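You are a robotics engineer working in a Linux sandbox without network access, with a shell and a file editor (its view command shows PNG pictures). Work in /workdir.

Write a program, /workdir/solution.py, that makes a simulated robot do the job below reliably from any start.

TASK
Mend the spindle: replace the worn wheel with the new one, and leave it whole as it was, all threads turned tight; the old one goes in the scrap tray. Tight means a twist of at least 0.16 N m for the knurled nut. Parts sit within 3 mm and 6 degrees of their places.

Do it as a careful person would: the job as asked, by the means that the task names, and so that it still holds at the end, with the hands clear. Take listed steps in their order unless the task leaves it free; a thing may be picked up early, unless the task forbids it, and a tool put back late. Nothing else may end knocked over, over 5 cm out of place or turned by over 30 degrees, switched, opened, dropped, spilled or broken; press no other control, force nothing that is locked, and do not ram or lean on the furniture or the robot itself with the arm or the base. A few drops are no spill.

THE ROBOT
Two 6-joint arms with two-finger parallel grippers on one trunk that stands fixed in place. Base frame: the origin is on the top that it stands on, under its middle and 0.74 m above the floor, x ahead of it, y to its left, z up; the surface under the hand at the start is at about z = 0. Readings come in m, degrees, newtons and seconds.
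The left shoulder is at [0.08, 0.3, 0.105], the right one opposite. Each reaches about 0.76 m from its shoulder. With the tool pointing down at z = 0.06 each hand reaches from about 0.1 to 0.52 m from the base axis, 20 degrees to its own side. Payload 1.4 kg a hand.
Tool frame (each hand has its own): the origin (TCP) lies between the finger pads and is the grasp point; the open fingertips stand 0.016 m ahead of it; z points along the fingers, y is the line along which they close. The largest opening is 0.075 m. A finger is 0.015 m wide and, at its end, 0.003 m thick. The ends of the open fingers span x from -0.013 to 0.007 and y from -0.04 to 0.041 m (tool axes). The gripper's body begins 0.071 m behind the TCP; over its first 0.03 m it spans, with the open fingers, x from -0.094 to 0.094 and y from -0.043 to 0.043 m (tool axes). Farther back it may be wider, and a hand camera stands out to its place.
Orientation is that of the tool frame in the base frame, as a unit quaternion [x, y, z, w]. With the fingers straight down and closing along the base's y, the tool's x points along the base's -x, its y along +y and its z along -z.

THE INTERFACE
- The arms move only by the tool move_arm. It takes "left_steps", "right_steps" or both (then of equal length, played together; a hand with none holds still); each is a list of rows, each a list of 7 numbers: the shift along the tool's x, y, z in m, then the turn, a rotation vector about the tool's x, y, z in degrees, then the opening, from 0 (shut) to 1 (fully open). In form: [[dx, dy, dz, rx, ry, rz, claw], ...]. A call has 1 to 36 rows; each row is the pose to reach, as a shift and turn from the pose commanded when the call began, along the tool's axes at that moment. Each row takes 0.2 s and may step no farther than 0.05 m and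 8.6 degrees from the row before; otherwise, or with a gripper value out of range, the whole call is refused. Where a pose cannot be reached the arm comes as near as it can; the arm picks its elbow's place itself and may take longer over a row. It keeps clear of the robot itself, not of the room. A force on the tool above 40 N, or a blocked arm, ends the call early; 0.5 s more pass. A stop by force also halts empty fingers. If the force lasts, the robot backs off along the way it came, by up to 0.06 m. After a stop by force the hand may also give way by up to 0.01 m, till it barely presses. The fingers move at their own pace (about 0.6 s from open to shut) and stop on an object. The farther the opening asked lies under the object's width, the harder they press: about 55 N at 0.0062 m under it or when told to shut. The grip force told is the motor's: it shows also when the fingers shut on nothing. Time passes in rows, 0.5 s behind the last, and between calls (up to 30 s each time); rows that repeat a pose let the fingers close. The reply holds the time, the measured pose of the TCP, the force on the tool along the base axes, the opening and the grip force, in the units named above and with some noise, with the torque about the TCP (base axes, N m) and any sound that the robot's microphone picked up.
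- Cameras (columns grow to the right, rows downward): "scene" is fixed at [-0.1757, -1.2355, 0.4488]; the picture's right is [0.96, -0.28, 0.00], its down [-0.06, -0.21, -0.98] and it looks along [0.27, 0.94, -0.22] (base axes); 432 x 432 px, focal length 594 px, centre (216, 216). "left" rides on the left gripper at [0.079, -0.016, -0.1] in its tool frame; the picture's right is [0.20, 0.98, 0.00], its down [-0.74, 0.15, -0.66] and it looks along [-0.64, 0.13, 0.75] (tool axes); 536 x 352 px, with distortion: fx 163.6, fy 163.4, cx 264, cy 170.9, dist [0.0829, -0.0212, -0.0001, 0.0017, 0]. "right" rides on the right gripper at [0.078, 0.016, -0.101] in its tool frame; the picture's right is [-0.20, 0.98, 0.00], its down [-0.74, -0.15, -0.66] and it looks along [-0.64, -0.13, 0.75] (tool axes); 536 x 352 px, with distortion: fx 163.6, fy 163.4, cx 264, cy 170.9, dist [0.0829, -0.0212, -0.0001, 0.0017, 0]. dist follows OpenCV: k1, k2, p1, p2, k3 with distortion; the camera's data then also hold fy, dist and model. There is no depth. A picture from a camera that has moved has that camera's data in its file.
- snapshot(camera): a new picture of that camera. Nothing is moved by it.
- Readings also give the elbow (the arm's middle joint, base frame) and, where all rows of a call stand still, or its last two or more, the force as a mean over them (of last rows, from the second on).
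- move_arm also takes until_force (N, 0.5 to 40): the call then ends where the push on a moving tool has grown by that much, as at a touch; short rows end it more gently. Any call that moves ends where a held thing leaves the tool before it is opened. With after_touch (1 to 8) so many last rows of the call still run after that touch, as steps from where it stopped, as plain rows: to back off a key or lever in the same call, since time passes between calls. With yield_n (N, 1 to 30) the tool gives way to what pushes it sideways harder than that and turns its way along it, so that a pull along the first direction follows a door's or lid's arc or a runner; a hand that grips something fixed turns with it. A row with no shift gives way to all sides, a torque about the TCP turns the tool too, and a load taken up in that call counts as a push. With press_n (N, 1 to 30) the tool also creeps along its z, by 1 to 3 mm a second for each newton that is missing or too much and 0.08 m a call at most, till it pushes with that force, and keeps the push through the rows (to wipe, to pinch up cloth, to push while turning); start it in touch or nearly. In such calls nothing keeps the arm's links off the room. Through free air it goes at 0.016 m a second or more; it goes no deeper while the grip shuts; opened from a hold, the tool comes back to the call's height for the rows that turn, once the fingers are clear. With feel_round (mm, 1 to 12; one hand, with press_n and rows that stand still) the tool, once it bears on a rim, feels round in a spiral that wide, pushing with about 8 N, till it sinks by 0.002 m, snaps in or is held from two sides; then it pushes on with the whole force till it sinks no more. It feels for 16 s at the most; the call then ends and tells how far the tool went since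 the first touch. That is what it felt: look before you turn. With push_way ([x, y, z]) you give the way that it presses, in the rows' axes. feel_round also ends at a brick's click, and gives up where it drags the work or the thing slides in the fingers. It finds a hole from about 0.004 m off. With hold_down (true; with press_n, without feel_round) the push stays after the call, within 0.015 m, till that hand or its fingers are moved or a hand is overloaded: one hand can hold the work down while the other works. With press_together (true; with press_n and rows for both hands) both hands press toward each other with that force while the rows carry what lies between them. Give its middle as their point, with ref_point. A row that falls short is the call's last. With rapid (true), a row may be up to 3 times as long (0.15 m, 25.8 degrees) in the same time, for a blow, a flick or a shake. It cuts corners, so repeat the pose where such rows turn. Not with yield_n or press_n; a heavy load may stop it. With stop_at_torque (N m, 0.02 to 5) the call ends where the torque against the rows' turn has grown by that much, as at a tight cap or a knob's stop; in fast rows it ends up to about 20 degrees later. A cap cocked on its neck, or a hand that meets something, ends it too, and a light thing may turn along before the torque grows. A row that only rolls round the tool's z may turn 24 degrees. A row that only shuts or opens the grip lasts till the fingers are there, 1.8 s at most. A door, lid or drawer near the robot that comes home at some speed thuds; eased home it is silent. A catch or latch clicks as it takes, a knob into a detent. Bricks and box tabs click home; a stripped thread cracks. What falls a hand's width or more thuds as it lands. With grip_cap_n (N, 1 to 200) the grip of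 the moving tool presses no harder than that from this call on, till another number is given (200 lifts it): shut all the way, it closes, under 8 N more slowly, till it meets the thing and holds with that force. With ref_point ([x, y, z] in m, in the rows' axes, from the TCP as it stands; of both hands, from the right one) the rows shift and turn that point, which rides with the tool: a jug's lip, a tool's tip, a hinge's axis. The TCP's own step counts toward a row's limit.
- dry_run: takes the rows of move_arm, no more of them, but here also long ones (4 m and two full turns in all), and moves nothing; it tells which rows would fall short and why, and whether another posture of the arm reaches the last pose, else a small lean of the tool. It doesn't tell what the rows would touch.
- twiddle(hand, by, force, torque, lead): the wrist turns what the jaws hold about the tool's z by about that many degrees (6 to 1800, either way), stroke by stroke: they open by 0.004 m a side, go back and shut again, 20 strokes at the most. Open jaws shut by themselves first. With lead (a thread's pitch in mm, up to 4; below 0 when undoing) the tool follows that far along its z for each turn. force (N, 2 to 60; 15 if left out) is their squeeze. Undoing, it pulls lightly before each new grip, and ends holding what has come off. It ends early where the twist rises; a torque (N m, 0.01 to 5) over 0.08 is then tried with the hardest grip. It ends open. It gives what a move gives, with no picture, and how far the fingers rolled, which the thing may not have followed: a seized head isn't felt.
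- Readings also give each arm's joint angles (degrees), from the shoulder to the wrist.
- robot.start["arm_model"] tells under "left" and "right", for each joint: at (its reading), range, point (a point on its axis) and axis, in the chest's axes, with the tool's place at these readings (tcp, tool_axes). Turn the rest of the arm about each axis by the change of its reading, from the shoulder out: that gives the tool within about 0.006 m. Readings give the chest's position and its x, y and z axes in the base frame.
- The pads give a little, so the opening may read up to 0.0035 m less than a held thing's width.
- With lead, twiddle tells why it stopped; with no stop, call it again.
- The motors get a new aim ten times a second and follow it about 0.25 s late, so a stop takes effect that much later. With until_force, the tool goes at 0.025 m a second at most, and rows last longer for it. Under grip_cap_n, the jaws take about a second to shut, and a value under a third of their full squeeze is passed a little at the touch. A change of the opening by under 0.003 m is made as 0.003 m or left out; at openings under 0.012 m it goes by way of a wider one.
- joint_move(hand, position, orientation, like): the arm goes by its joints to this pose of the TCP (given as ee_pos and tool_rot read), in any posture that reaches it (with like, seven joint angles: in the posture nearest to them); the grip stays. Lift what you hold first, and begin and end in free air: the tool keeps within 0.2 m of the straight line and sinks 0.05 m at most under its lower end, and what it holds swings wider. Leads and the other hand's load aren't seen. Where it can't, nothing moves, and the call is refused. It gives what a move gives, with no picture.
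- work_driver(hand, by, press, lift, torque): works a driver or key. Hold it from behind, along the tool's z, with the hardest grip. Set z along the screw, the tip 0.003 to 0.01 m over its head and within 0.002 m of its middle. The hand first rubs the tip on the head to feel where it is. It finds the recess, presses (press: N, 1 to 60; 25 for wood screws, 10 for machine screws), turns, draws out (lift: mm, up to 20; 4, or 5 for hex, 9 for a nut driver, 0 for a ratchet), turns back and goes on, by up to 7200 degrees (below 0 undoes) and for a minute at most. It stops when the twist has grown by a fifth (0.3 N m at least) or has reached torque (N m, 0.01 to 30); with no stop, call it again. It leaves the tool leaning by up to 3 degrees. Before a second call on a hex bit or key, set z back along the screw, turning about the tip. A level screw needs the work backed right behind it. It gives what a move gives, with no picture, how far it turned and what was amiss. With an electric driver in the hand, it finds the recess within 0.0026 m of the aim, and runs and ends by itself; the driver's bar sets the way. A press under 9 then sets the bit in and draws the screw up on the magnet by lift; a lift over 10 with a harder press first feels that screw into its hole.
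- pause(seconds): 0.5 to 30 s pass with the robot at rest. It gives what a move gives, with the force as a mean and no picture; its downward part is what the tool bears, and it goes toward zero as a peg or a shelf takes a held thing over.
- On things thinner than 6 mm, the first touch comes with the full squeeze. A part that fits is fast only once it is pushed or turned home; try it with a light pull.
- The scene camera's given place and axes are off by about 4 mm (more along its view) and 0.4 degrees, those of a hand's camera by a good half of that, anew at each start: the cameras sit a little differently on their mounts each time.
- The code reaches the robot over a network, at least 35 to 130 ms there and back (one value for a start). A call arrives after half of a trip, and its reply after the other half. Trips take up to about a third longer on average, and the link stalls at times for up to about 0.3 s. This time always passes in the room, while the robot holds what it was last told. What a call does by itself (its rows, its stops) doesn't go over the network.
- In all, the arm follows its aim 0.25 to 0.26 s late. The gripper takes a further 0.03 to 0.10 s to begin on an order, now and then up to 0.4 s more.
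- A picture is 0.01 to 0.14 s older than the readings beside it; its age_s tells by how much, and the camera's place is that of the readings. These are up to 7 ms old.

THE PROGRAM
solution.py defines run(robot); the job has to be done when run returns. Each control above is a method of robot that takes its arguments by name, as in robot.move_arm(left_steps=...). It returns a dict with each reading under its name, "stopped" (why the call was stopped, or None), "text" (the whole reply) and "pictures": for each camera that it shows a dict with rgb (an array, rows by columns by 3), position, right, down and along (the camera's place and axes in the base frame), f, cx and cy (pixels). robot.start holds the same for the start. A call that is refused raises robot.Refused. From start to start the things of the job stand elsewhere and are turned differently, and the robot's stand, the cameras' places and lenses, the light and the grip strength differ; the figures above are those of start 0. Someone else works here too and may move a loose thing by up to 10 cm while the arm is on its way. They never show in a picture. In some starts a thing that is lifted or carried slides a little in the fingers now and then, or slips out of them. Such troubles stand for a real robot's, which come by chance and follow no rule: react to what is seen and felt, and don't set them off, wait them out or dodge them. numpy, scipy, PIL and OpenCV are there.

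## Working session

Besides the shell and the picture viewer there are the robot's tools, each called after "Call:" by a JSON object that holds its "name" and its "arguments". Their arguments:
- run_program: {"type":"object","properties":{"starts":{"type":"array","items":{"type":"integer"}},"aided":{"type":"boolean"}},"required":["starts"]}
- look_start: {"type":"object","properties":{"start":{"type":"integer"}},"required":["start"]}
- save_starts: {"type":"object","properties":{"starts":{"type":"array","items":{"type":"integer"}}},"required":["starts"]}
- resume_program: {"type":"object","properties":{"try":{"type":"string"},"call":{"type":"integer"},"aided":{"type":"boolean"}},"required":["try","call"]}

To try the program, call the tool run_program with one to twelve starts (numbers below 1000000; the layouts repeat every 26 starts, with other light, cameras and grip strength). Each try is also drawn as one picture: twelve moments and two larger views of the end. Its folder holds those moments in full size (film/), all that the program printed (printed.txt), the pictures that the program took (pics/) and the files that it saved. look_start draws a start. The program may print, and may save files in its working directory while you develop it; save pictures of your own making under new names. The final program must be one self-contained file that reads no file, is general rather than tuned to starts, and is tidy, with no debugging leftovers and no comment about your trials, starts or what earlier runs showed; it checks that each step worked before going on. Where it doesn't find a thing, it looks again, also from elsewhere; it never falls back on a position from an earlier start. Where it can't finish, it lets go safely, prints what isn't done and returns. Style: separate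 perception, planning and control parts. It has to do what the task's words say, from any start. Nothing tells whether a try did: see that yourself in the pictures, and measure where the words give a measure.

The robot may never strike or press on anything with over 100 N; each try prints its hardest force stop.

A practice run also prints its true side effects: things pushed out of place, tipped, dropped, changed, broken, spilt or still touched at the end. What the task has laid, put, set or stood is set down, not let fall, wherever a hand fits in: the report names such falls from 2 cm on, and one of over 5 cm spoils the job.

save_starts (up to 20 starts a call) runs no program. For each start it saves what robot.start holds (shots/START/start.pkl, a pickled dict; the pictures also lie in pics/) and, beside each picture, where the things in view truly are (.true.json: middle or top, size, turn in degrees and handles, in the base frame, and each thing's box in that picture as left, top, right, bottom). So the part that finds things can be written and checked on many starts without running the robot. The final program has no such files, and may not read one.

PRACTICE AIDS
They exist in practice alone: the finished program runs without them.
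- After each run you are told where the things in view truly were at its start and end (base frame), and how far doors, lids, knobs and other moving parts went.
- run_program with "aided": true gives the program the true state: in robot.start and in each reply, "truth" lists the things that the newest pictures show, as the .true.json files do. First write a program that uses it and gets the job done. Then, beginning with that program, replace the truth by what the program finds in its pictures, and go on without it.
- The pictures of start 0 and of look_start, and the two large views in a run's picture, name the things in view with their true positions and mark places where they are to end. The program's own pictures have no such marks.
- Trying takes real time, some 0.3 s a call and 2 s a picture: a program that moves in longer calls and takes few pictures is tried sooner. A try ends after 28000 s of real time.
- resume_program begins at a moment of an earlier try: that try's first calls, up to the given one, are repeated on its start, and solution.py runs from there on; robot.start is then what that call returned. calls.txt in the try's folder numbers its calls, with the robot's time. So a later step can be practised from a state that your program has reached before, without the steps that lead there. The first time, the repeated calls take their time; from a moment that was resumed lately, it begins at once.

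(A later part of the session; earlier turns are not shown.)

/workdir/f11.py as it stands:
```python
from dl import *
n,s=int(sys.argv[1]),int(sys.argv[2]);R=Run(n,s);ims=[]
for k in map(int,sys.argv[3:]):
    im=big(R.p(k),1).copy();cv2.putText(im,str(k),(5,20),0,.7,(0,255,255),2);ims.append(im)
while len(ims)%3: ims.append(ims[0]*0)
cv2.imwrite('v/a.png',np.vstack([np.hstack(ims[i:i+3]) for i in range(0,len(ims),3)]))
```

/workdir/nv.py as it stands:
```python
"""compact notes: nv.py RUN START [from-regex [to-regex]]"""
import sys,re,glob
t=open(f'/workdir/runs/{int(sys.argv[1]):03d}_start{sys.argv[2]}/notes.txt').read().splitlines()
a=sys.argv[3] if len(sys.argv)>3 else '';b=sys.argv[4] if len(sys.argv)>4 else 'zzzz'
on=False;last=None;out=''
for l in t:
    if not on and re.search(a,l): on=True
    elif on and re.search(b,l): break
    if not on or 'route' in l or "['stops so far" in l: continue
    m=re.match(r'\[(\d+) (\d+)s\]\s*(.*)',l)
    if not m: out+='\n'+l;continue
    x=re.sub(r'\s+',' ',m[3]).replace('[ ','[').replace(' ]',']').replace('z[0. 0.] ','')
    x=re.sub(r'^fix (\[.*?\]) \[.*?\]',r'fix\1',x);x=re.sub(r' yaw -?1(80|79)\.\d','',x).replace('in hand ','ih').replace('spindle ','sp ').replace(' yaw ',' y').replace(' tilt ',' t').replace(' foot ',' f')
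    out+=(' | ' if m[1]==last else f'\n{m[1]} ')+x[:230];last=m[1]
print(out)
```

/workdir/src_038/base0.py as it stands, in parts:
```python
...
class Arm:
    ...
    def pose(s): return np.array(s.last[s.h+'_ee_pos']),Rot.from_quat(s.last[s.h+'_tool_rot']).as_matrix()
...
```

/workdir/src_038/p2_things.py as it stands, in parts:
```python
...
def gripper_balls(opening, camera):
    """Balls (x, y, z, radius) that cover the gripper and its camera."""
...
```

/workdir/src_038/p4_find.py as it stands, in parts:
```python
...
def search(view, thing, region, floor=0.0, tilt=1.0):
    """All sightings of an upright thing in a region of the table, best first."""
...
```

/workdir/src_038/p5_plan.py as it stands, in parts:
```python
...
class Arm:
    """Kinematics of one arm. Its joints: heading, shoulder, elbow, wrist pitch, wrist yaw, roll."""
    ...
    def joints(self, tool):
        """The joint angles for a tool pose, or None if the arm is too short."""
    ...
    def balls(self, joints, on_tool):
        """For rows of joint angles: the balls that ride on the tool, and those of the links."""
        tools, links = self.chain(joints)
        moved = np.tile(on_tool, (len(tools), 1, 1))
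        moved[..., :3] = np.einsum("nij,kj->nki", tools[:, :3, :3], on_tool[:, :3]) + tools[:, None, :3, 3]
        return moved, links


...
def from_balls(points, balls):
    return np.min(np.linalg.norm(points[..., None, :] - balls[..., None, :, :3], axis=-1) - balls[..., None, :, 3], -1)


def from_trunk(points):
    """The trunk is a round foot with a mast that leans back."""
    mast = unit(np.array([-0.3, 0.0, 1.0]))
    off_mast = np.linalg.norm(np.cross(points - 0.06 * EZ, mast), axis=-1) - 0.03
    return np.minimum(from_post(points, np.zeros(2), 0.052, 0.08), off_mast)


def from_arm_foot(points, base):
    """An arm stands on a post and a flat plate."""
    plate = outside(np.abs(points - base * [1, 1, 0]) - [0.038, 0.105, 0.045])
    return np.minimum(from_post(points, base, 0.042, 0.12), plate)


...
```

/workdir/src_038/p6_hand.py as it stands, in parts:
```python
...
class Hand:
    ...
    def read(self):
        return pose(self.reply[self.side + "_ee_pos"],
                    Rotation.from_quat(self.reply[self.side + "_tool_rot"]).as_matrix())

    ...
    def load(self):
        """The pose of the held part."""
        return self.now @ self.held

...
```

```bash
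cd /workdir && grep -n -A14 "^\[202 " runs/039_start136/notes.txt | cut -c1-200; grep -l "robot's body" runs/03[5-9]*/notes.txt; sed -n 200,212p runs/039_start136/calls.txt | cut -c1-300; OMP_NUM_THREADS=1 python3 f11.py 39 136 204 209
```

```text
110:[202 366s]     in hand [(0.87, 93)]
111:[202 366s]   took left 0.0524 [ 4.6 -0.9 24.8] z[-19.5   0.2] yaw 180.0 
112:[202 366s]   route left 3 0.025 [0.013 0.029] [-18. -26. 134.  53.   3.  -8.]
113:[202 366s]   route left 3 0.025 [0.014 0.029] [-18. -26. 134.  53.   3.  -8.]
114-[204 370s]     in hand [(0.86, 93)]
115-[204 370s]   look at tray [241.5 245.6  -0.9] z[0. 0.] yaw 130.2 [(0.8, 148)] 
116-[206 373s] EXTRA ["left hand out of reach, approached as far as the arm can: row 1 (row 1: the arm would meet the robot's body; short by 0.004 m and 0.0 degrees)"]
117-[206 373s] STOP left None 0.0079 0.5
118-[207 374s]   resync (0.00019999999999997797, 0.0) 0.0524
119-[207 374s] TROUBLE the left hand felt nothing under it
120-[208 376s] STEP worn wheel tray
121-[208 376s]   route left 2 0.025 [0.023 0.029] [-17. -26. 134.  53.   3.  -7.]
122-[209 376s]     in hand [(0.81, 75)]
123-[209 376s]   look at tray [241.4 244.6  -0.7] z[0. 0.] yaw 130.1 [(0.8, 152)] 
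124-[214 381s]   down -0.005 [241.9 243.6   4.1] z[-0.1  0.4] yaw -9.9 [-1.1, -0.3, 5.6]
125-[218 384s]   look at worn wheel [241.4 244.6   4.1] z[0. 0.] yaw -9.9 [(0.84, 61)] 
126-[218 384s] STEP new wheel spindle
127-[218 384s]   route right 3 0.025 [0.112 0.02 ] [105. -31. 141.  51.  -8.  24.]
runs/035_start101/notes.txt
runs/039_start136/notes.txt
200 363.6 s move_arm
201 366.4 s move_arm
202 366.4 s snapshot
203 370.1 s move_arm
204 370.2 s snapshot
205 372.1 s move_arm
206 372.9 s move_arm
207 373.6 s joint_move
208 375.6 s move_arm
209 375.8 s snapshot
210 377.6 s move_arm
211 378.3 s move_arm
212 379.1 s move_arm
```

View /workdir/v/a.png

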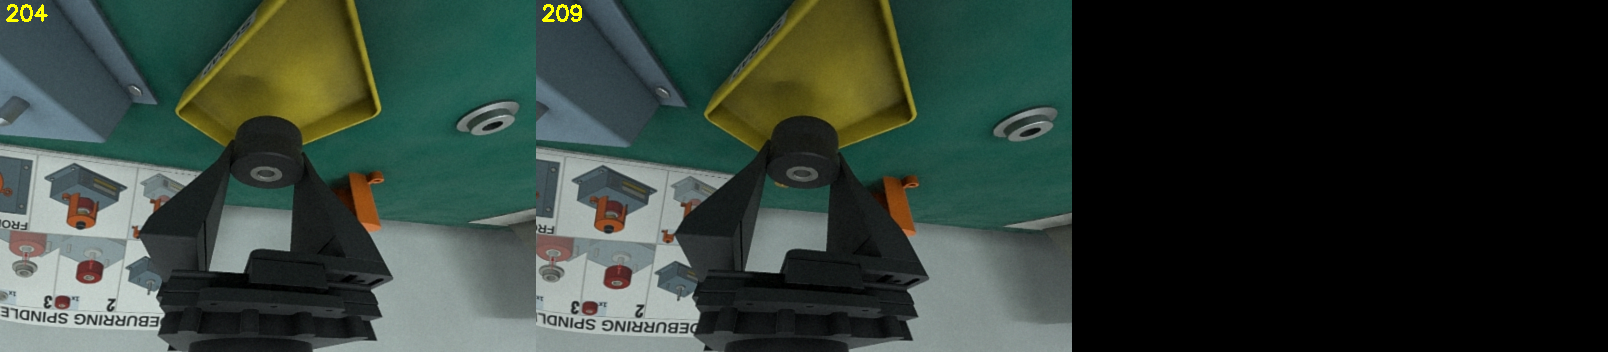

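```bash
cd /workdir && grep -n -B8 -A8 "robot's body" runs/035_start101/notes.txt | cut -c1-240; grep -l "robot's body" runs/0[23]*/notes.txt; cat st.py | head -40
```

```text
107-[199 375s]   route right 3 0.025 [0.04  0.015] [ 40. -24. 112.  72.   0.  -0.]
108-[200 377s]   route right 3 0.025 [0.051 0.019] [-33. -23. 136.  47.  -3.   7.]
109-[202 382s]   look at new wheel [ 237.5 -414.3    0.8] z[0. 0.] yaw 0.0 [(1.0, 162)] 
110-[202 382s]   route right 3 0.025 [0.019 0.019] [-32. -22. 136.  46.   1.  -1.]
111-[202 382s]   route right 3 0.025 [0.039 0.015] [ 40. -24. 112.  72.   0.  -0.]
112-[203 384s]   route right 3 0.025 [0.019 0.019] [-32. -22. 136.  46.   1.  -1.]
113-[205 385s]   look at new wheel [ 238.4 -413.5    0.7] z[0. 0.] yaw -0.0 [(1.0, 164)] 
114-[209 390s]   look at new wheel [ 238.2 -414.1    0.6] z[0. 0.] yaw -0.0 [(0.99, 184)] 
115:[210 392s] EXTRA ["right hand out of reach, approached as far as the arm can: row 3 (row 3: the arm would meet the robot's body; short by 0.004 m and 0.0 degrees)"]
116-[210 392s] STOP right None 0.0073 0.6
117-[211 392s]   resync (0.00020000000000000573, 0.14233779713785247) 0.0701
118:[213 394s] EXTRA ["right hand out of reach, approached as far as the arm can: row 3 (row 3: the arm would meet the robot's body; short by 0.003 m and 0.0 degrees)"]
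119-[213 394s] STOP right None 0.0061 0.9
120-[214 395s]   resync (0.0001999999999999988, 0.11321137901652051) 0.0701
121-[217 399s]     in hand [(0.98, 150)]
122-[217 399s] SLID [ 4.8  0.  24. ] z[-19.6   0. ] yaw -180.0 -> [ 8.3 -0.2 24.5] z[-20.1   0.5] yaw -180.0
123-[217 399s]   took right 0.0527 [ 8.3 -0.2 24.5] z[-20.1   0.5] yaw -180.0 
124-[217 399s]   route right 3 0.025 [0.036 0.015] [ 39. -23. 111.  72.   1.  -1.]
125-[217 399s]   route right 3 0.025 [0.036 0.019] [ 39. -23. 110.  72.   1.  -1.]
126-[219 402s]     in hand [(0.97, 146)]
runs/023_start68/notes.txt
runs/029_start75/notes.txt
runs/029_start83/notes.txt
runs/035_start101/notes.txt
runs/039_start136/notes.txt
import re,glob,sys,collections,numpy as np
D=collections.defaultdict(list)
for n in sys.argv[1:]:
  for f in sorted(glob.glob(f'runs/{int(n):03d}_*/notes.txt')):
    r=f[5:-10].replace('_start','/');step=''
    for l in open(f):
        c=l[1:l.find(' ')];w=f'{r}@{c}'
        if m:=re.search(r'STEP (.*)',l): step=m[1]
        if m:=re.search(r'\]     spindle ([\d.]+) (\d+)',l): D['sp sup '+step].append((float(m[1]),w));D['sp cnt '+step].append((int(m[2]),w))
        if m:=re.search(r'on spindle (\D+) ([\d.]+) (\d+) \[ *(\S+) +(\S+) +(\S+) *\]',l): D['on sup '+m[1]].append((float(m[2]),w))
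        if m:=re.search(r'took \w+ ([\d.]+)',l): D['width '+step.rsplit(' ',1)[0]].append((float(m[1])*1e3,w))
        if m:=re.search(r'look at (\D+) \[.*?\[\(([\d.]+), (\d+)',l): D['look sup '+m[1]].append((float(m[2]),w));D['look cnt '+m[1]].append((int(m[3]),w))
for k in sorted(D):
    v=sorted(D[k]);x=np.array([a for a,_ in v]);print(f'{k:26}{len(v):5}',np.percentile(x,[0,1,3,10,50,100]).round(2).tolist(),*[w for _,w in v[:2]])
```

```bash
cd /workdir && cat > b1.py <<'E'
import glob,pickle,re,sys,numpy as np
exec(''.join(open(f).read() for f in sorted(glob.glob('src/p*.py'))))
def note(*a):pass
np.set_printoptions(precision=3,suppress=True,linewidth=200)
out=[]
for d in ['023_start68','029_start75','029_start83','035_start101','039_start136']:
    try: L=pickle.load(open(f'runs/{d}/log.pkl','rb'))['log']
    except Exception as e: print(d,e);continue
    s=L[0]['r']
    for i,e in enumerate(L):
        if "robot's body" in e['r']['text']:
            side='left' if 'left_steps' in e['kw'] else 'right'
            arm=Arm(s['arm_model'][side],s['chest position'])
            r=e['r'];T=pose(r[side+'_ee_pos'],Rotation.from_quat(r[side+'_tool_rot']).as_matrix())
            q=arm.joints(T)
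            cam=np.array([0.079,-0.016 if side=='left' else 0.016,-0.1])
            tool,links=arm.balls(q,gripper_balls(r[side+'_width'],cam))
            g=from_arm_foot(tool[0,:,:3],arm.base)-tool[0,:,3]
            own=(from_balls(tool[..., :3], links[:, 5:]) - tool[..., 3])[0]
            print(d,e['n'],side,'q',q.round(1),'tcp',T[:3,3],'base',arm.base,'foot gap',g.min().round(4),g.argmin(),tool[0,g.argmin()]-[*arm.base[:2],0,0],'own',own.min().round(4),own.argmin(),'trunk',(from_trunk(tool[0,:,:3])-tool[0,:,3]).min().round(3), re.search(r'row \d+ \(.*',r['text'])[0][:110],len(e['kw'][side+'_steps']))
E
OMP_NUM_THREADS=1 python3 b1.py
```

```text
023_start68 209 right q [ 26.8 -38.8 148.1  61.7  -8.8  34.6] tcp [ 0.157 -0.252  0.042] base [ 0.06  -0.3    0.105] foot gap 0.0157 23 [0.002 0.082 0.122 0.024] own 0.0078 12 trunk 0.156 row 3 (row 3: the arm would meet the robot's body; short by 0.01 m and 0.0 degrees) 5
023_start68 251 right q [ 41.6 -17.3 141.4  42.3  -0.4   0.9] tcp [ 0.204 -0.173  0.026] base [ 0.06  -0.3    0.105] foot gap 0.0274 23 [0.057 0.074 0.104 0.024] own 0.0079 23 trunk 0.168 row 4 (row 4: the arm would meet the robot's body; short by 0.011 m and 0.0 degrees) 5
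029_start75 195 right q [-32.  -21.8 139.9  43.8   2.5  -0.7] tcp [ 0.233 -0.4    0.046] base [ 0.06  -0.3    0.105] foot gap 0.0283 23 [ 0.088 -0.034  0.117  0.024] own 0.0097 23 trunk 0.292 row 2 (row 2: the arm would meet the robot's body; short by 0.008 m and 0.0 degrees) 4
029_start83 197 right q [-22.3 -21.7 133.6  78.   11.2  24.4] tcp [ 0.164 -0.288  0.091] base [ 0.06  -0.3    0.105] foot gap 0.047 8 [ 0.102 -0.011  0.129  0.014] own 0.0309 8 trunk 0.237 row 22 (row 22: the arm would meet the robot's body; short by 0.004 m and 2.0 degrees) 23
035_start101 210 right q [-32.  -19.3 143.8  38.    2.7   0.6] tcp [ 0.233 -0.399  0.023] base [ 0.06  -0.3    0.105] foot gap 0.0298 23 [ 0.09  -0.032  0.095  0.024] own 0.011 23 trunk 0.289 row 3 (row 3: the arm would meet the robot's body; short by 0.004 m and 0.0 degrees) 4
035_start101 213 right q [-32.  -19.6 144.2  37.5   2.6   0.5] tcp [ 0.233 -0.399  0.022] base [ 0.06  -0.3    0.105] foot gap 0.0293 23 [ 0.09  -0.032  0.094  0.024] own 0.0107 23 trunk 0.289 row 3 (row 3: the arm would meet the robot's body; short by 0.003 m and 0.0 degrees) 3
039_start136 206 left q [-18.7 -25.6 143.8  42.1   7.1  -9.6] tcp [0.244 0.252 0.04 ] base [0.06  0.3   0.105] foot gap 0.0253 23 [ 0.073 -0.054  0.105  0.024] own 0.0065 23 trunk 0.205 row 1 (row 1: the arm would meet the robot's body; short by 0.004 m and 0.0 degrees) 1
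```

Call:
{"name": "run_program", "arguments": {"starts": [147,148,149,150,151,152,153,154,155,156,157,158]}}

```text
start 147: the program ran to its end; ended at 739 s after 420 calls; force stops 0; side effects: none; picture: runs/040_start147/film.png
truly, at the start (base frame, m): new wheel middle [0.247, -0.2, 0.016], turned -75.0 degrees; wheel flange middle [0.2, -0.07, 0.113], turned -90.0 degrees; wheel guard middle [0.2, -0.07, 0.117], turned -90.0 degrees; knurled nut middle [0.2, -0.07, 0.127], turned -90.0 degrees; worn wheel middle [0.2, -0.07, 0.09], turned -90.0 degrees; scrap tray middle [0.244, 0.244, 0.015], turned -104.0 degrees; leaflet middle [0.451, -0.052, 0.133], turned -89.0 degrees; guide pillar middle [0.099, -0.595, 0.053], turned -90.0 degrees; die spring middle [0.245, -0.665, 0.015], turned -90.0 degrees; die bush middle [0.18, -0.65, 0.011], turned -90.0 degrees; punch middle [0.099, -0.64, 0.034], turned -90.0 degrees
truly, at the end (base frame, m): new wheel middle [0.2, -0.07, 0.09], turned -95.0 degrees; wheel flange middle [0.2, -0.07, 0.113], turned -90.0 degrees; wheel guard middle [0.2, -0.07, 0.117], turned -90.0 degrees; knurled nut middle [0.2, -0.07, 0.127], turned -48.0 degrees; worn wheel middle [0.246, 0.244, 0.02], turned -20.0 degrees; scrap top [0.245, 0.244, 0.004], turned -104.0 degrees; guide pillar middle [0.099, -0.595, 0.053], turned -90.0 degrees; guide pillar middle [0.051, -0.595, 0.053], turned -90.0 degrees; scrap tray middle [0.245, 0.244, 0.015], turned -104.0 degrees; punch middle [0.099, -0.64, 0.034], turned -90.0 degrees; die bush middle [0.18, -0.65, 0.011], turned -90.0 degrees; punch middle [0.051, -0.64, 0.034], turned -90.0 degrees; tumbler lid middle [0.22, 0.665, 0.011], turned -90.0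 degrees; die spring middle [0.245, -0.665, 0.015], turned -90.0 degrees; white tool block middle [0.075, -0.67, 0.013], turned -90.0 degrees
The new wheel is on, the nut is tight, the guard is back and the worn wheel lies in the scrap tray.

start 148: the program ran to its end; ended at 737 s after 417 calls; force stops 0; side effects: none; picture: runs/040_start148/film.png
truly, at the start (base frame, m): new wheel middle [0.142, -0.17, 0.016], turned -8.0 degrees; wheel guard middle [0.2, 0.03, 0.117], turned -90.0 degrees; worn wheel middle [0.2, 0.03, 0.09], turned -90.0 degrees; scrap top [0.268, 0.26, 0.004], turned -80.0 degrees; scrap tray middle [0.268, 0.26, 0.015], turned -80.0 degrees; leaflet middle [0.395, -0.096, 0.133], turned -89.0 degrees; guide pillar middle [0.099, -0.495, 0.053], turned -90.0 degrees; die spring middle [0.245, -0.565, 0.015], turned -90.0 degrees; die bush middle [0.18, -0.55, 0.011], turned -90.0 degrees; guide pillar middle [0.051, -0.495, 0.053], turned -90.0 degrees; white tool block middle [0.075, -0.57, 0.013], turned -90.0 degrees; lid knob middle [0.15, 0.62, 0.01], turned -90.0 degrees
truly, at the end (base frame, m): new wheel middle [0.2, 0.03, 0.09], turned 62.0 degrees; wheel flange middle [0.2, 0.03, 0.113], turned -89.0 degrees; wheel guard middle [0.2, 0.03, 0.117], turned -90.0 degrees; worn wheel middle [0.269, 0.263, 0.02], turned -31.0 degrees; scrap top [0.268, 0.26, 0.004], turned -80.0 degrees; guide pillar middle [0.099, -0.495, 0.053], turned -90.0 degrees; punch middle [0.099, -0.54, 0.034], turned -90.0 degrees; guide pillar middle [0.051, -0.495, 0.053], turned -90.0 degrees; die bush middle [0.18, -0.55, 0.011], turned -90.0 degrees; die spring middle [0.245, -0.565, 0.015], turned -90.0 degrees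; punch middle [0.051, -0.54, 0.034], turned -90.0 degrees; white tool block middle [0.075, -0.57, 0.013], turned -90.0 degrees; scrap tray middle [0.268, 0.26, 0.015], turned -80.0 degrees; lid knob middle [0.15, 0.62, 0.01], turned -90.0 degrees; bowl nut middle [0.035, 0.62, 0.014], turned -90.0 degrees; thick washer middle [0.035, 0.685, 0.017], turned -90.0 degrees
The new wheel is on, the nut is tight, the guard is back and the worn wheel lies in the scrap tray.

start 149: the program ran to its end; ended at 752 s after 418 calls; force stops 0; side effects: none; picture: runs/040_start149/film.png
truly, at the start (base frame, m): new wheel middle [0.094, -0.094, 0.016], turned -157.0 degrees; wheel flange middle [0.2, -0.07, 0.113], turned -90.0 degrees; wheel guard middle [0.2, -0.07, 0.117], turned -90.0 degrees; worn wheel middle [0.2, -0.07, 0.09], turned -90.0 degrees; scrap top [0.231, 0.223, 0.004], turned -71.0 degrees; scrap tray middle [0.231, 0.223, 0.015], turned -71.0 degrees; leaflet middle [0.49, 0.013, 0.133], turned -99.0 degrees; lid knob middle [0.15, 0.52, 0.01], turned -90.0 degrees; tumbler lid middle [0.22, 0.665, 0.011], turned -90.0 degrees; bowl nut middle [0.035, 0.52, 0.014], turned -90.0 degrees
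truly, at the end (base frame, m): new wheel middle [0.2, -0.07, 0.09], turned -107.0 degrees; wheel flange middle [0.2, -0.07, 0.113], turned -90.0 degrees; wheel guard middle [0.2, -0.07, 0.117], turned -90.0 degrees; worn wheel middle [0.231, 0.226, 0.02], turned -79.0 degrees; scrap top [0.231, 0.223, 0.004], turned -71.0 degrees; guide pillar middle [0.099, -0.595, 0.053], turned -90.0 degrees; guide pillar middle [0.051, -0.595, 0.053], turned -90.0 degrees; bowl nut middle [0.035, 0.52, 0.014], turned -90.0 degrees; punch middle [0.099, -0.64, 0.034], turned -90.0 degrees; thick washer middle [0.035, 0.585, 0.017], turned -90.0 degrees; die bush middle [0.18, -0.65, 0.011], turned -90.0 degrees; tumbler lid middle [0.22, 0.665, 0.011], turned -90.0 degrees; scrap tray middle [0.231, 0.223, 0.015], turned -71.0 degrees; die spring middle [0.245, -0.665, 0.015], turned -90.0 degrees; punch middle [0.051, -0.64, 0.034], turned -90.0 degrees; coil spring middle [0.035, 0.63, 0.027], turned -90.0 degrees
The new wheel is on, the nut is tight, the guard is back and the worn wheel lies in the scrap tray.

start 150: the program ran to its end; ended at 746 s after 422 calls; force stops 0; side effects: none; picture: runs/040_start150/film.png
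truly, at the start (base frame, m): new wheel middle [0.212, -0.169, 0.016], turned 125.0 degrees; wheel flange middle [0.2, -0.02, 0.113], turned -90.0 degrees; wheel guard middle [0.2, -0.02, 0.117], turned -90.0 degrees; worn wheel middle [0.2, -0.02, 0.09], turned -90.0 degrees; scrap top [0.194, 0.172, 0.004], turned -112.0 degrees; scrap tray middle [0.194, 0.172, 0.015], turned -112.0 degrees; leaflet middle [0.472, 0.097, 0.133], turned -76.0 degrees; lid knob middle [0.15, 0.57, 0.01], turned -90.0 degrees; die spring middle [0.245, -0.615, 0.015], turned -90.0 degrees; die bush middle [0.18, -0.6, 0.011], turned -90.0 degrees; guide pillar middle [0.099, -0.545, 0.053], turned -90.0 degrees; bowl nut middle [0.035, 0.57, 0.014], turned -90.0 degrees; guide pillar middle [0.051, -0.545, 0.053], turned -90.0 degrees; tumbler lid middle [0.22, 0.715, 0.011], turned -90.0 degrees; thick washer middle [0.035, 0.635, 0.017], turned -90.0 degrees
truly, at the end (base frame, m): new wheel middle [0.2, -0.02, 0.09], turned 155.0 degrees; wheel flange middle [0.2, -0.02, 0.113], turned -90.0 degrees; wheel guard middle [0.2, -0.02, 0.117], turned -90.0 degrees; worn wheel middle [0.19, 0.165, 0.02], turned -89.0 degrees; scrap top [0.194, 0.172, 0.004], turned -112.0 degrees; guide pillar middle [0.099, -0.545, 0.053], turned -90.0 degrees; guide pillar middle [0.051, -0.545, 0.053], turned -90.0 degrees; lid knob middle [0.15, 0.57, 0.01], turned -90.0 degrees; punch middle [0.099, -0.59, 0.034], turned -90.0 degrees; die bush middle [0.18, -0.6, 0.011], turned -90.0 degrees; die spring middle [0.245, -0.615, 0.015], turned -90.0 degrees; punch middle [0.051, -0.59, 0.034], turned -90.0 degrees; white tool block middle [0.075, -0.62, 0.013], turned -90.0 degrees; bowl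 nut middle [0.035, 0.57, 0.014], turned -90.0 degrees; thick washer middle [0.035, 0.635, 0.017], turned -90.0 degrees; scrap tray middle [0.194, 0.172, 0.015], turned -112.0 degrees
The new wheel is on, the nut is tight, the guard is back and the worn wheel lies in the scrap tray.

start 151: the program ran to its end; ended at 717 s after 415 calls; force stops 0; side effects: none; picture: runs/040_start151/film.png
truly, at the start (base frame, m): new wheel middle [0.178, -0.221, 0.016], turned 87.0 degrees; wheel flange middle [0.2, -0.07, 0.113], turned -90.0 degrees; wheel guard middle [0.2, -0.07, 0.117], turned -90.0 degrees; worn wheel middle [0.2, -0.07, 0.09], turned -90.0 degrees; scrap top [0.217, 0.181, 0.004], turned -119.0 degrees; leaflet middle [0.46, -0.167, 0.133], turned -74.0 degrees; scrap tray middle [0.217, 0.181, 0.015], turned -119.0 degrees; lid knob middle [0.15, 0.52, 0.01], turned -90.0 degrees; guide pillar middle [0.099, -0.595, 0.053], turned -90.0 degrees; die spring middle [0.245, -0.665, 0.015], turned -90.0 degrees; die bush middle [0.18, -0.65, 0.011], turned -90.0 degrees; guide pillar middle [0.051, -0.595, 0.053], turned -90.0 degrees; tumbler lid middle [0.22, 0.665, 0.011], turned -90.0 degrees; bowl nut middle [0.035, 0.52, 0.014], turned -90.0 degrees
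truly, at the end (base frame, m): new wheel middle [0.2, -0.07, 0.09], turned 156.0 degrees; wheel flange middle [0.2, -0.07, 0.113], turned -90.0 degrees; wheel guard middle [0.2, -0.07, 0.117], turned -90.0 degrees; worn wheel middle [0.217, 0.183, 0.02], turned -80.0 degrees; lid knob middle [0.15, 0.52, 0.01], turned -90.0 degrees; guide pillar middle [0.099, -0.595, 0.053], turned -90.0 degrees; bowl nut middle [0.035, 0.52, 0.014], turned -90.0 degrees; guide pillar middle [0.051, -0.595, 0.053], turned -90.0 degrees; thick washer middle [0.035, 0.585, 0.017], turned -90.0 degrees; punch middle [0.099, -0.64, 0.034], turned -90.0 degrees; die bush middle [0.18, -0.65, 0.011], turned -90.0 degrees; tumbler lid middle [0.22, 0.665, 0.011], turned -90.0 degrees; die spring middle [0.245, -0.665, 0.015], turned -90.0 degrees; coil spring middle [0.035, 0.63, 0.027], turned -90.0 degrees; punch middle [0.051, -0.64, 0.034], turned -90.0 degrees; spring board middle [0.035, 0.625, 0.01], turned -90.0 degrees
The new wheel is on, the nut is tight, the guard is back and the worn wheel lies in the scrap tray.

start 152: the program ran to its end; ended at 816 s after 459 calls; force stops 0; side effects: none; picture: runs/040_start152/film.png
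truly, at the start (base frame, m): new wheel middle [0.183, -0.359, 0.016], turned -45.0 degrees; wheel flange middle [0.2, -0.17, 0.113], turned -90.0 degrees; wheel guard middle [0.2, -0.17, 0.117], turned -90.0 degrees; worn wheel middle [0.2, -0.17, 0.09], turned -90.0 degrees; scrap top [0.183, 0.056, 0.004], turned -91.0 degrees; leaflet middle [0.446, -0.204, 0.133], turned -90.0 degrees; scrap tray middle [0.183, 0.056, 0.015], turned -91.0 degrees; tumbler lid middle [0.22, 0.565, 0.011], turned -90.0 degrees
truly, at the end (base frame, m): new wheel middle [0.2, -0.17, 0.09], turned -31.0 degrees; wheel flange middle [0.2, -0.17, 0.113], turned -91.0 degrees; wheel guard middle [0.2, -0.17, 0.117], turned -90.0 degrees; worn wheel middle [0.187, 0.061, 0.02], turned -60.0 degrees; scrap top [0.183, 0.056, 0.004], turned -91.0 degrees; guide pillar middle [0.099, -0.695, 0.053], turned -90.0 degrees; leaflet middle [0.446, -0.204, 0.133], turned -90.0 degrees; guide pillar middle [0.051, -0.695, 0.053], turned -90.0 degrees; punch middle [0.099, -0.74, 0.034], turned -90.0 degrees; die bush middle [0.18, -0.75, 0.011], turned -90.0 degrees; die spring middle [0.245, -0.765, 0.015], turned -90.0 degrees; punch middle [0.051, -0.74, 0.034], turned -90.0 degrees; white tool block middle [0.075, -0.77, 0.013], turned -90.0 degrees; scrap tray middle [0.183, 0.056, 0.015], turned -91.0 degrees
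Trouble: the guard slipped out of the fingers.
Trouble: the guard does not go on the spindle in this grip.
The new wheel is on, the nut is tight, the guard is back and the worn wheel lies in the scrap tray.

start 153: the program ran to its end; ended at 732 s after 436 calls; force stops 0; side effects: none; picture: runs/040_start153/film.png
truly, at the start (base frame, m): new wheel middle [0.229, -0.405, 0.016], turned 53.0 degrees; wheel flange middle [0.2, -0.17, 0.113], turned -90.0 degrees; wheel guard middle [0.2, -0.17, 0.117], turned -90.0 degrees; worn wheel middle [0.2, -0.17, 0.09], turned -90.0 degrees; scrap top [0.152, 0.047, 0.004], turned -89.0 degrees; leaflet middle [0.419, -0.083, 0.133], turned -92.0 degrees; tumbler lid middle [0.22, 0.565, 0.011], turned -90.0 degrees; scrap tray middle [0.152, 0.047, 0.015], turned -89.0 degrees
truly, at the end (base frame, m): new wheel middle [0.2, -0.17, 0.09], turned 123.0 degrees; wheel flange middle [0.2, -0.17, 0.113], turned -89.0 degrees; wheel guard middle [0.2, -0.17, 0.117], turned -90.0 degrees; worn wheel middle [0.153, 0.051, 0.02], turned -60.0 degrees; scrap top [0.152, 0.047, 0.004], turned -89.0 degrees; guide pillar middle [0.099, -0.695, 0.053], turned -90.0 degrees; guide pillar middle [0.051, -0.695, 0.053], turned -90.0 degrees; die bush middle [0.18, -0.75, 0.011], turned -90.0 degrees; punch middle [0.051, -0.74, 0.034], turned -90.0 degrees; die spring middle [0.245, -0.765, 0.015], turned -90.0 degrees; white tool block middle [0.075, -0.77, 0.013], turned -90.0 degrees; leaflet middle [0.419, -0.083, 0.133], turned -92.0 degrees
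The new wheel is on, the nut is tight, the guard is back and the worn wheel lies in the scrap tray.

start 154: the program ran to its end; ended at 751 s after 417 calls; force stops 0; side effects: none; picture: runs/040_start154/film.png
truly, at the start (base frame, m): new wheel middle [0.177, -0.456, 0.016], turned -6.0 degrees; wheel flange middle [0.2, -0.17, 0.113], turned -90.0 degrees; wheel guard middle [0.2, -0.17, 0.117], turned -90.0 degrees; worn wheel middle [0.2, -0.17, 0.09], turned -90.0 degrees; scrap top [0.342, 0.087, 0.004], turned -66.0 degrees; leaflet middle [0.464, -0.268, 0.133], turned -93.0 degrees; scrap tray middle [0.342, 0.087, 0.015], turned -66.0 degrees; tumbler lid middle [0.22, 0.565, 0.011], turned -90.0 degrees
truly, at the end (base frame, m): new wheel middle [0.2, -0.17, 0.09], turned 103.0 degrees; wheel flange middle [0.2, -0.17, 0.113], turned -91.0 degrees; wheel guard middle [0.2, -0.17, 0.117], turned -90.0 degrees; worn wheel middle [0.344, 0.09, 0.02], turned -90.0 degrees; scrap top [0.342, 0.087, 0.004], turned -66.0 degrees; guide pillar middle [0.099, -0.695, 0.053], turned -90.0 degrees; guide pillar middle [0.051, -0.695, 0.053], turned -90.0 degrees; leaflet middle [0.464, -0.268, 0.133], turned -93.0 degrees; die bush middle [0.18, -0.75, 0.011], turned -90.0 degrees; punch middle [0.051, -0.74, 0.034], turned -90.0 degrees; die spring middle [0.245, -0.765, 0.015], turned -90.0 degrees; white tool block middle [0.075, -0.77, 0.013], turned -90.0 degrees; scrap tray middle [0.342, 0.087, 0.015], turned -66.0 degrees
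The new wheel is on, the nut is tight, the guard is back and the worn wheel lies in the scrap tray.

start 155: the program ran to its end; ended at 771 s after 420 calls; force stops 0; side effects: none; picture: runs/040_start155/film.png
truly, at the start (base frame, m): new wheel middle [0.107, 0.071, 0.016], turned -124.0 degrees; wheel flange middle [0.2, 0.08, 0.113], turned -90.0 degrees; wheel guard middle [0.2, 0.08, 0.117], turned -90.0 degrees; knurled nut middle [0.2, 0.08, 0.127], turned -90.0 degrees; worn wheel middle [0.2, 0.08, 0.09], turned -90.0 degrees; scrap top [0.332, 0.31, 0.004], turned -101.0 degrees; scrap tray middle [0.332, 0.31, 0.015], turned -101.0 degrees; leaflet middle [0.491, -0.033, 0.133], turned -91.0 degrees; die spring middle [0.245, -0.515, 0.015], turned -90.0 degrees
truly, at the end (base frame, m): new wheel middle [0.2, 0.08, 0.09], turned -112.0 degrees; wheel flange middle [0.2, 0.08, 0.113], turned -90.0 degrees; wheel guard middle [0.2, 0.08, 0.117], turned -90.0 degrees; knurled nut middle [0.2, 0.08, 0.127], turned -47.0 degrees; worn wheel middle [0.334, 0.311, 0.02], turned -31.0 degrees; guide pillar middle [0.099, -0.445, 0.053], turned -90.0 degrees; punch middle [0.099, -0.49, 0.034], turned -90.0 degrees; die spring middle [0.245, -0.515, 0.015], turned -90.0 degrees; die bush middle [0.18, -0.5, 0.011], turned -90.0 degrees; punch middle [0.051, -0.49, 0.034], turned -90.0 degrees; white tool block middle [0.075, -0.52, 0.013], turned -90.0 degrees; scrap tray middle [0.332, 0.31, 0.015], turned -101.0 degrees; lid knob middle [0.15, 0.67, 0.01], turned -90.0 degrees; bowl nut middle [0.035, 0.67, 0.014], turned -90.0 degrees; thick washer middle [0.035, 0.735, 0.017], turned -90.0 degrees; coil spring middle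 [0.035, 0.78, 0.027], turned -90.0 degrees
The new wheel is on, the nut is tight, the guard is back and the worn wheel lies in the scrap tray.

start 156: the program ran to its end; ended at 724 s after 415 calls; force stops 0; side effects: none; picture: runs/040_start156/film.png
truly, at the start (base frame, m): new wheel middle [0.228, -0.289, 0.016], turned 14.0 degrees; wheel flange middle [0.2, -0.17, 0.113], turned -90.0 degrees; wheel guard middle [0.2, -0.17, 0.117], turned -90.0 degrees; worn wheel middle [0.2, -0.17, 0.09], turned -90.0 degrees; scrap top [0.136, 0.083, 0.004], turned -90.0 degrees; leaflet middle [0.391, -0.245, 0.133], turned -85.0 degrees; lid knob middle [0.15, 0.42, 0.01], turned -90.0 degrees; tumbler lid middle [0.22, 0.565, 0.011], turned -90.0 degrees; scrap tray middle [0.136, 0.083, 0.015], turned -90.0 degrees; bowl nut middle [0.035, 0.42, 0.014], turned -90.0 degrees; die spring middle [0.245, -0.765, 0.015], turned -90.0 degrees; thick washer middle [0.035, 0.485, 0.017], turned -90.0 degrees; coil spring middle [0.035, 0.53, 0.027], turned -90.0 degrees; spring board middle [0.035, 0.525, 0.01], turned -90.0 degrees
truly, at the end (base frame, m): new wheel middle [0.2, -0.17, 0.09], turned -26.0 degrees; wheel guard middle [0.2, -0.17, 0.117], turned -90.0 degrees; worn wheel middle [0.136, 0.084, 0.02], turned -49.0 degrees; tumbler lid middle [0.22, 0.565, 0.011], turned -90.0 degrees; thick washer middle [0.035, 0.485, 0.017], turned -90.0 degrees; bowl nut middle [0.035, 0.42, 0.014], turned -90.0 degrees; coil spring middle [0.035, 0.53, 0.027], turned -90.0 degrees; spring board middle [0.035, 0.525, 0.01], turned -90.0 degrees; leaflet middle [0.391, -0.245, 0.133], turned -85.0 degrees; guide pillar middle [0.099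, -0.695, 0.053], turned -90.0 degrees; guide pillar middle [0.051, -0.695, 0.053], turned -90.0 degrees; die bush middle [0.18, -0.75, 0.011], turned -90.0 degrees; punch middle [0.051, -0.74, 0.034], turned -90.0 degrees; die spring middle [0.245, -0.765, 0.015], turned -90.0 degrees; white tool block middle [0.075, -0.77, 0.013], turned -90.0 degrees; scrap tray middle [0.136, 0.083, 0.015], turned -90.0 degrees
The new wheel is on, the nut is tight, the guard is back and the worn wheel lies in the scrap tray.

start 157: the program ran to its end; ended at 729 s after 421 calls; force stops 0; side effects: none; picture: runs/040_start157/film.png
truly, at the start (base frame, m): new wheel middle [0.294, -0.287, 0.016], turned -103.0 degrees; wheel guard middle [0.2, -0.07, 0.117], turned -90.0 degrees; worn wheel middle [0.2, -0.07, 0.09], turned -90.0 degrees; scrap top [0.197, 0.185, 0.004], turned -101.0 degrees; scrap tray middle [0.197, 0.185, 0.015], turned -101.0 degrees; leaflet middle [0.419, -0.002, 0.133], turned -90.0 degrees; die spring middle [0.245, -0.665, 0.015], turned -90.0 degrees; guide pillar middle [0.099, -0.595, 0.053], turned -90.0 degrees; die bush middle [0.18, -0.65, 0.011], turned -90.0 degrees
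truly, at the end (base frame, m): new wheel middle [0.2, -0.07, 0.09], turned -53.0 degrees; wheel flange middle [0.2, -0.07, 0.113], turned -90.0 degrees; wheel guard middle [0.2, -0.07, 0.117], turned -90.0 degrees; worn wheel middle [0.194, 0.187, 0.02], turned -80.0 degrees; guide pillar middle [0.099, -0.595, 0.053], turned -90.0 degrees; guide pillar middle [0.051, -0.595, 0.053], turned -90.0 degrees; die bush middle [0.18, -0.65, 0.011], turned -90.0 degrees; punch middle [0.051, -0.64, 0.034], turned -90.0 degrees; die spring middle [0.245, -0.665, 0.015], turned -90.0 degrees; scrap tray middle [0.197, 0.185, 0.015], turned -101.0 degrees; white tool block middle [0.075, -0.67, 0.013], turned -90.0 degrees
The new wheel is on, the nut is tight, the guard is back and the worn wheel lies in the scrap tray.

start 158: the program ran to its end; ended at 712 s after 418 calls; force stops 0; side effects: none; picture: runs/040_start158/film.png
truly, at the start (base frame, m): wheel flange middle [0.2, -0.07, 0.113], turned -90.0 degrees; wheel guard middle [0.2, -0.07, 0.117], turned -90.0 degrees; worn wheel middle [0.2, -0.07, 0.09], turned -90.0 degrees; scrap top [0.185, 0.134, 0.004], turned -78.0 degrees; scrap tray middle [0.185, 0.134, 0.015], turned -78.0 degrees; leaflet middle [0.474, -0.009, 0.133], turned -91.0 degrees; lid knob middle [0.15, 0.52, 0.01], turned -90.0 degrees; die spring middle [0.245, -0.665, 0.015], turned -90.0 degrees; tumbler lid middle [0.22, 0.665, 0.011], turned -90.0 degrees; guide pillar middle [0.099, -0.595, 0.053], turned -90.0 degrees; die bush middle [0.18, -0.65, 0.011], turned -90.0 degrees; bowl nut middle [0.035, 0.52, 0.014], turned -90.0 degrees
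truly, at the end (base frame, m): new wheel middle [0.2, -0.07, 0.09], turned 76.0 degrees; wheel flange middle [0.2, -0.07, 0.113], turned -87.0 degrees; wheel guard middle [0.2, -0.07, 0.117], turned -90.0 degrees; worn wheel middle [0.188, 0.137, 0.02], turned -79.0 degrees; scrap top [0.185, 0.134, 0.004], turned -78.0 degrees; guide pillar middle [0.099, -0.595, 0.053], turned -90.0 degrees; guide pillar middle [0.051, -0.595, 0.053], turned -90.0 degrees; bowl nut middle [0.035, 0.52, 0.014], turned -90.0 degrees; punch middle [0.099, -0.64, 0.034], turned -90.0 degrees; thick washer middle [0.035, 0.585, 0.017], turned -90.0 degrees; die bush middle [0.18, -0.65, 0.011], turned -90.0 degrees; tumbler lid middle [0.22, 0.665, 0.011], turned -90.0 degrees; punch middle [0.051, -0.64, 0.034], turned -90.0 degrees; die spring middle [0.245, -0.665, 0.015], turned -90.0 degrees; coil spring middle [0.035, 0.63, 0.027], turned -90.0 degrees; spring board middle [0.035, 0.625, 0.01], turned -90.0 degrees
The new wheel is on, the nut is tight, the guard is back and the worn wheel lies in the scrap tray.
```

```bash
cd /workdir && OMP_NUM_THREADS=1 python3 nv.py 40 152 "STEP guard spindle" | cut -c1-240
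```

```text
387 STEP guard spindle
390 look at guard [152.1 -576.6 -0.8] y-120.2 [(0.84, 203)] 
393 look at guard [153.8 -576.5 -1.] y-119.9 [(0.84, 232)] 
397 ih[(0.87, 237)] | took right 0.0249 [47.8 -1.9 91.8] z[-29. 1.] y-126.0 
398 EXTRA ['stopped in row 7 (right hand): the held thing left the tool; the commanded pose is now the measured one'] | STOP right stopped in row 7 (right hand): the held thing left the tool; the commanded pose is now the measured one 0.329
399 resync (0.00022360679774997917, 0.0) 0.0 | TROUBLE the guard slipped out of the fingers
400 STEP guard spindle
402 find guard [('[231.7 -497.3 15.9] z[11.1 54.5] y-99.4', 0.87, 154, ''), ('[231.8 -497.4 15.9] z[11.1 54.4] y-99.7', 0.87, 153, '')] 
405 look at guard [233.5 -497.4 19.2] z[11.5 54.5] y-97.9 [(0.69, 180)] 
408 look at guard [232. -496.6 21.] z[11.9 54.7] y-91.4 [(0.81, 198)] 
412 ih[(0.81, 180)] | took right 0.0247 [87.5 0.4 54.1] z[-50.7 -0.5] y-25.1 
414 ih[(0.79, 175)] | park [150. -580. 0.] y170.0 0
419 down -0.005 [149.2 -578.4 -0.2] z[0. -0.4] y169.7 [-2.2, 0.8, 4.5]
423 look at guard [149.9 -578.2 -1.5] y169.6 [(0.94, 143)]  | TROUBLE the guard does not go on the sp in this grip | STEP guard spindle
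426 look at guard [149.2 -579.6 -0.2] y168.7 [(0.82, 207)] 
429 look at guard [148.9 -579.2 -0.5] y168.6 [(0.74, 208)] 
435 ih[(0.8, 213)] | SLID [47.5 0. 92.] z[-28.6 0.] y-124.7 -> [43.8 -1.3 94.] z[-27. 0.6] y-125.8 | took right 0.0249 [43.8 -1.3 94.] z[-27. 0.6] y-125.8 
437 ih[(0.68, 188)] | sp 0.83 134 | fix[-1.8 -1. 0.2] load [-1.2 -3.1 153.5] z[0.1 0.4] y-0.6 held [43.9 -1. 93.6] z[-27. 0.6] y-125.6 
439 ih[(0.67, 180)] | sp 0.75 126 | fix[0.1 0.4 -0.4] load [-2.6 -2.6 94.7] z[0.6 0.7] y-0.1 held [43.6 -1.3 93.8] z[-26.9 0.8] y-125.4 
441 ih[(0.66, 176)] | sp 0.75 125 | fix[0.3 -0.7 0.2] load [0.4 -0.7 93.] z[0.2 0.5] y-0.5 held [43.4 -1.4 94.] z[-26.8 0.9] y-125.2 
443 ih[(0.68, 185)] | sp 0.76 131 | fix[-0.1 0.3 -0.1] load [0.1 -1.1 88.3] z[0.5 0.7] y-0.0 held [43.6 -1.3 93.8] z[-26.9 0.8] y-125.4 
445 ih[(0.68, 182)] | sp 0.76 131 | fix[0.4 -0.5 -0.2] load [-0.2 -1.3 87.1] z[0.4 0.8] y-0.3 held [43.4 -1.5 93.9] z[-26.8 0.9] y-125.1 
447 ih[(0.69, 187)] | sp 0.78 133 | fix[-0.6 0.3 0.1] load [-1.9 0.1 87.2] z[0.8 0.4] y0.6 held [43.6 -1.3 93.9] z[-26.9 0.8] y-125.4 
451 in 0.0721 [0.1 0.3 72.2] z[0.3 0.2] y0.2 [0.6, 0.7, 0.6]
452 in 0.0632 [0.5 0. 64.3] z[0.2 0.3] y0.2 [-1.2, -0.1, 1.4]
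453 in 0.059 [0.2 0.4 63.3] z[-0.4 -0.2] y0.2 [-1.3, 0.1, 1.3]
454 ih[(0.67, 181)] | sp 0.79 144 | fix[0.8 -0. 0.1] load [1.1 0.1 63.4] z[-0.4 -0.1] y-0.0 held [43.6 -1.5 93.9] z[-26.9 0.9] y-125.2 
458 sp 0.79 106 | fix[-0. 0.4 0.2] | on sp guard 0.69 189 [0.4 0.3 63.4] z[0.1 -0.2] y0.4 
459 real 1295
```

```bash
cd /workdir && for d in runs/039_* runs/040_*; do echo -n "${d#runs/} "; grep "tighten" $d/notes.txt | tail -1 | cut -c1-140; done
```

```text
039_start135 [390 696s]   tighten 9.0 6.6 [1.6, -0.5, -0.5] [0.08, 0.22, 0.46]
039_start136 [400 702s]   tighten 12.0 8.6 [-0.7, 0.3, 0.3] [-0.08, -0.06, 0.5]
039_start137 [385 689s]   tighten 19.5 15.7 [1.7, -0.1, -0.5] [-0.1, 0.22, 0.53]
039_start138 [379 684s]   tighten 13.5 10.2 [2.3, -0.4, 0.0] [0.03, 0.25, 0.55]
039_start139 [380 686s]   tighten 21.0 17.2 [1.0, -1.8, 0.3] [-0.05, 0.14, 0.54]
039_start140 [390 693s]   tighten 19.5 16.3 [-0.9, -0.5, 1.1] [0.09, 0.05, 0.51]
039_start141 [393 695s]   tighten 13.5 11.0 [3.2, 1.0, 1.4] [-0.19, 0.42, 0.46]
039_start142 [387 691s]   tighten 21.0 17.3 [1.8, -0.7, 0.0] [-0.04, 0.07, 0.46]
039_start143 [382 665s]   tighten 10.5 7.9 [1.7, -1.0, -0.5] [0.14, 0.36, 0.46]
039_start144 [392 694s]   tighten 12.0 8.4 [0.8, 0.6, 0.4] [-0.12, 0.23, 0.57]
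039_start145 [390 690s]   tighten 21.0 17.5 [2.3, 0.1, 0.0] [-0.08, 0.12, 0.53]
039_start146 [394 684s]   tighten 13.5 9.8 [2.3, 0.2, 1.4] [-0.06, 0.27, 0.63]
040_start147 [381 688s]   tighten 13.5 10.4 [1.2, 0.2, 0.2] [-0.02, 0.17, 0.46]
040_start148 [379 689s]   tighten 9.0 5.2 [-0.7, -0.8, 0.5] [0.32, -0.03, 0.56]
040_start149 [382 706s]   tighten 10.5 6.8 [2.2, -1.5, 0.7] [0.15, 0.08, 0.54]
040_start150 [383 694s]   tighten 12.0 7.8 [3.0, 0.3, 1.4] [-0.03, 0.27, 0.61]
040_start151 [379 669s]   tighten 9.0 6.2 [0.0, -2.1, 0.6] [0.08, 0.11, 0.49]
040_start152 [384 697s]   tighten 10.5 7.4 [2.2, 0.0, 1.0] [0.08, 0.26, 0.53]
040_start153 [398 683s]   tighten 24.0 20.4 [0.5, -1.3, 0.3] [-0.03, 0.21, 0.57]
040_start154 [385 709s]   tighten 15.0 10.8 [0.0, -1.2, -0.1] [0.02, -0.05, 0.6]
040_start155 [388 727s]   tighten 9.0 6.6 [-1.3, -0.9, -0.5] [0.12, -0.2, 0.52]
040_start156 [381 675s]   tighten 15.0 11.2 [2.0, 0.5, 1.2] [-0.07, 0.04, 0.55]
040_start157 [384 680s]   tighten 12.0 8.3 [2.1, -1.4, 0.1] [-0.05, 0.19, 0.58]
040_start158 [380 665s]   tighten 10.5 7.0 [2.1, 1.2, 1.5] [-0.02, 0.13, 0.54]
```

```bash
cd /workdir && ls runs | wc -l; cat runs/0[2-4]*/printed.txt | grep Trouble | sort | uniq -c | sort -rn; ls runs/040_start147; cat sl.py
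```

```text
178
     21 Trouble: the guard does not lie as it did.
     20 Trouble: the guard was not found.
     19 Trouble: the guard slipped out of the fingers.
     15 Trouble: the fingers did not get round the new wheel.
     13 Trouble: the nut slipped out of the fingers.
     13 Trouble: the flange slipped out of the fingers.
     12 Trouble: the fingers missed the flange.
     12 Trouble: the fingers did not get round the flange.
     12 Trouble: no hand gets at the new wheel.
      6 Trouble: the new wheel slipped out of the fingers.
      6 Trouble: the flange does not lie as it did.
      4 Trouble: the worn wheel slipped out of the fingers.
      3 Trouble: the tray does not lie as it did.
      3 Trouble: the fingers did not get round the worn wheel.
      2 Trouble: the thread does not take the nut this way up.
      2 Trouble: the guard does not go on the spindle in this grip.
      1 Trouble: the new wheel does not lie as it did.
      1 Trouble: the new wheel does not go on the spindle in this grip.
      1 Trouble: the left hand felt nothing under it.
      1 Trouble: the guard did not go on the spindle.
      1 Trouble: the flange does not go on the spindle in this grip.
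      1 Trouble: the fingers did not get round the guard.
calls.txt
film
film.png
log.pkl
notes.txt
pics
printed.txt
solution.py
from dl import *
import re
TN={"guard": "wheel guard", "nut": "knurled nut", "flange": "wheel flange"}
for f in sorted(sum([glob.glob(f'runs/{int(n):03d}_*/notes.txt') for n in sys.argv[1:]],[])):
    t=open(f).read()
    for m in re.finditer(r'\[(\d+) \d+s\] TROUBLE the (.*) slipped',t):
        L=pickle.load(open(f.replace('notes.txt','log.pkl'),'rb'))['log'];k=int(m[1]);e=L[k];side='left' if 'left_steps' in e['kw'] else 'right'
        prev=next(x for x in L[k-1::-1] if side+'_ee_pos' in x['r']);tk=[x for x in re.finditer(r'\[(\d+) (\d+)s\] STEP (.*)',t) if int(x[1])<k][-1]
        g=next(x for x in L[k-1::-1] if 'grip_cap_n' in x['kw'])
        aft=next((y for x in L[k:] for y in x['r'].get('truth',[]) if x['name']=='snapshot' and y['name']==TN.get(m[2],m[2])),None)
        print(f[5:16],k,tk[3],'| grip',g['r'][side+'_ee_pos'],g['r']['clock'],'| from',prev['r'][side+'_ee_pos'],prev['r']['clock'],'| stop',e['r'][side+'_ee_pos'],e['r']['clock'],str(e['r']['stopped'])[:18],'| then',aft and (aft['centre'],aft['tilt']))
```

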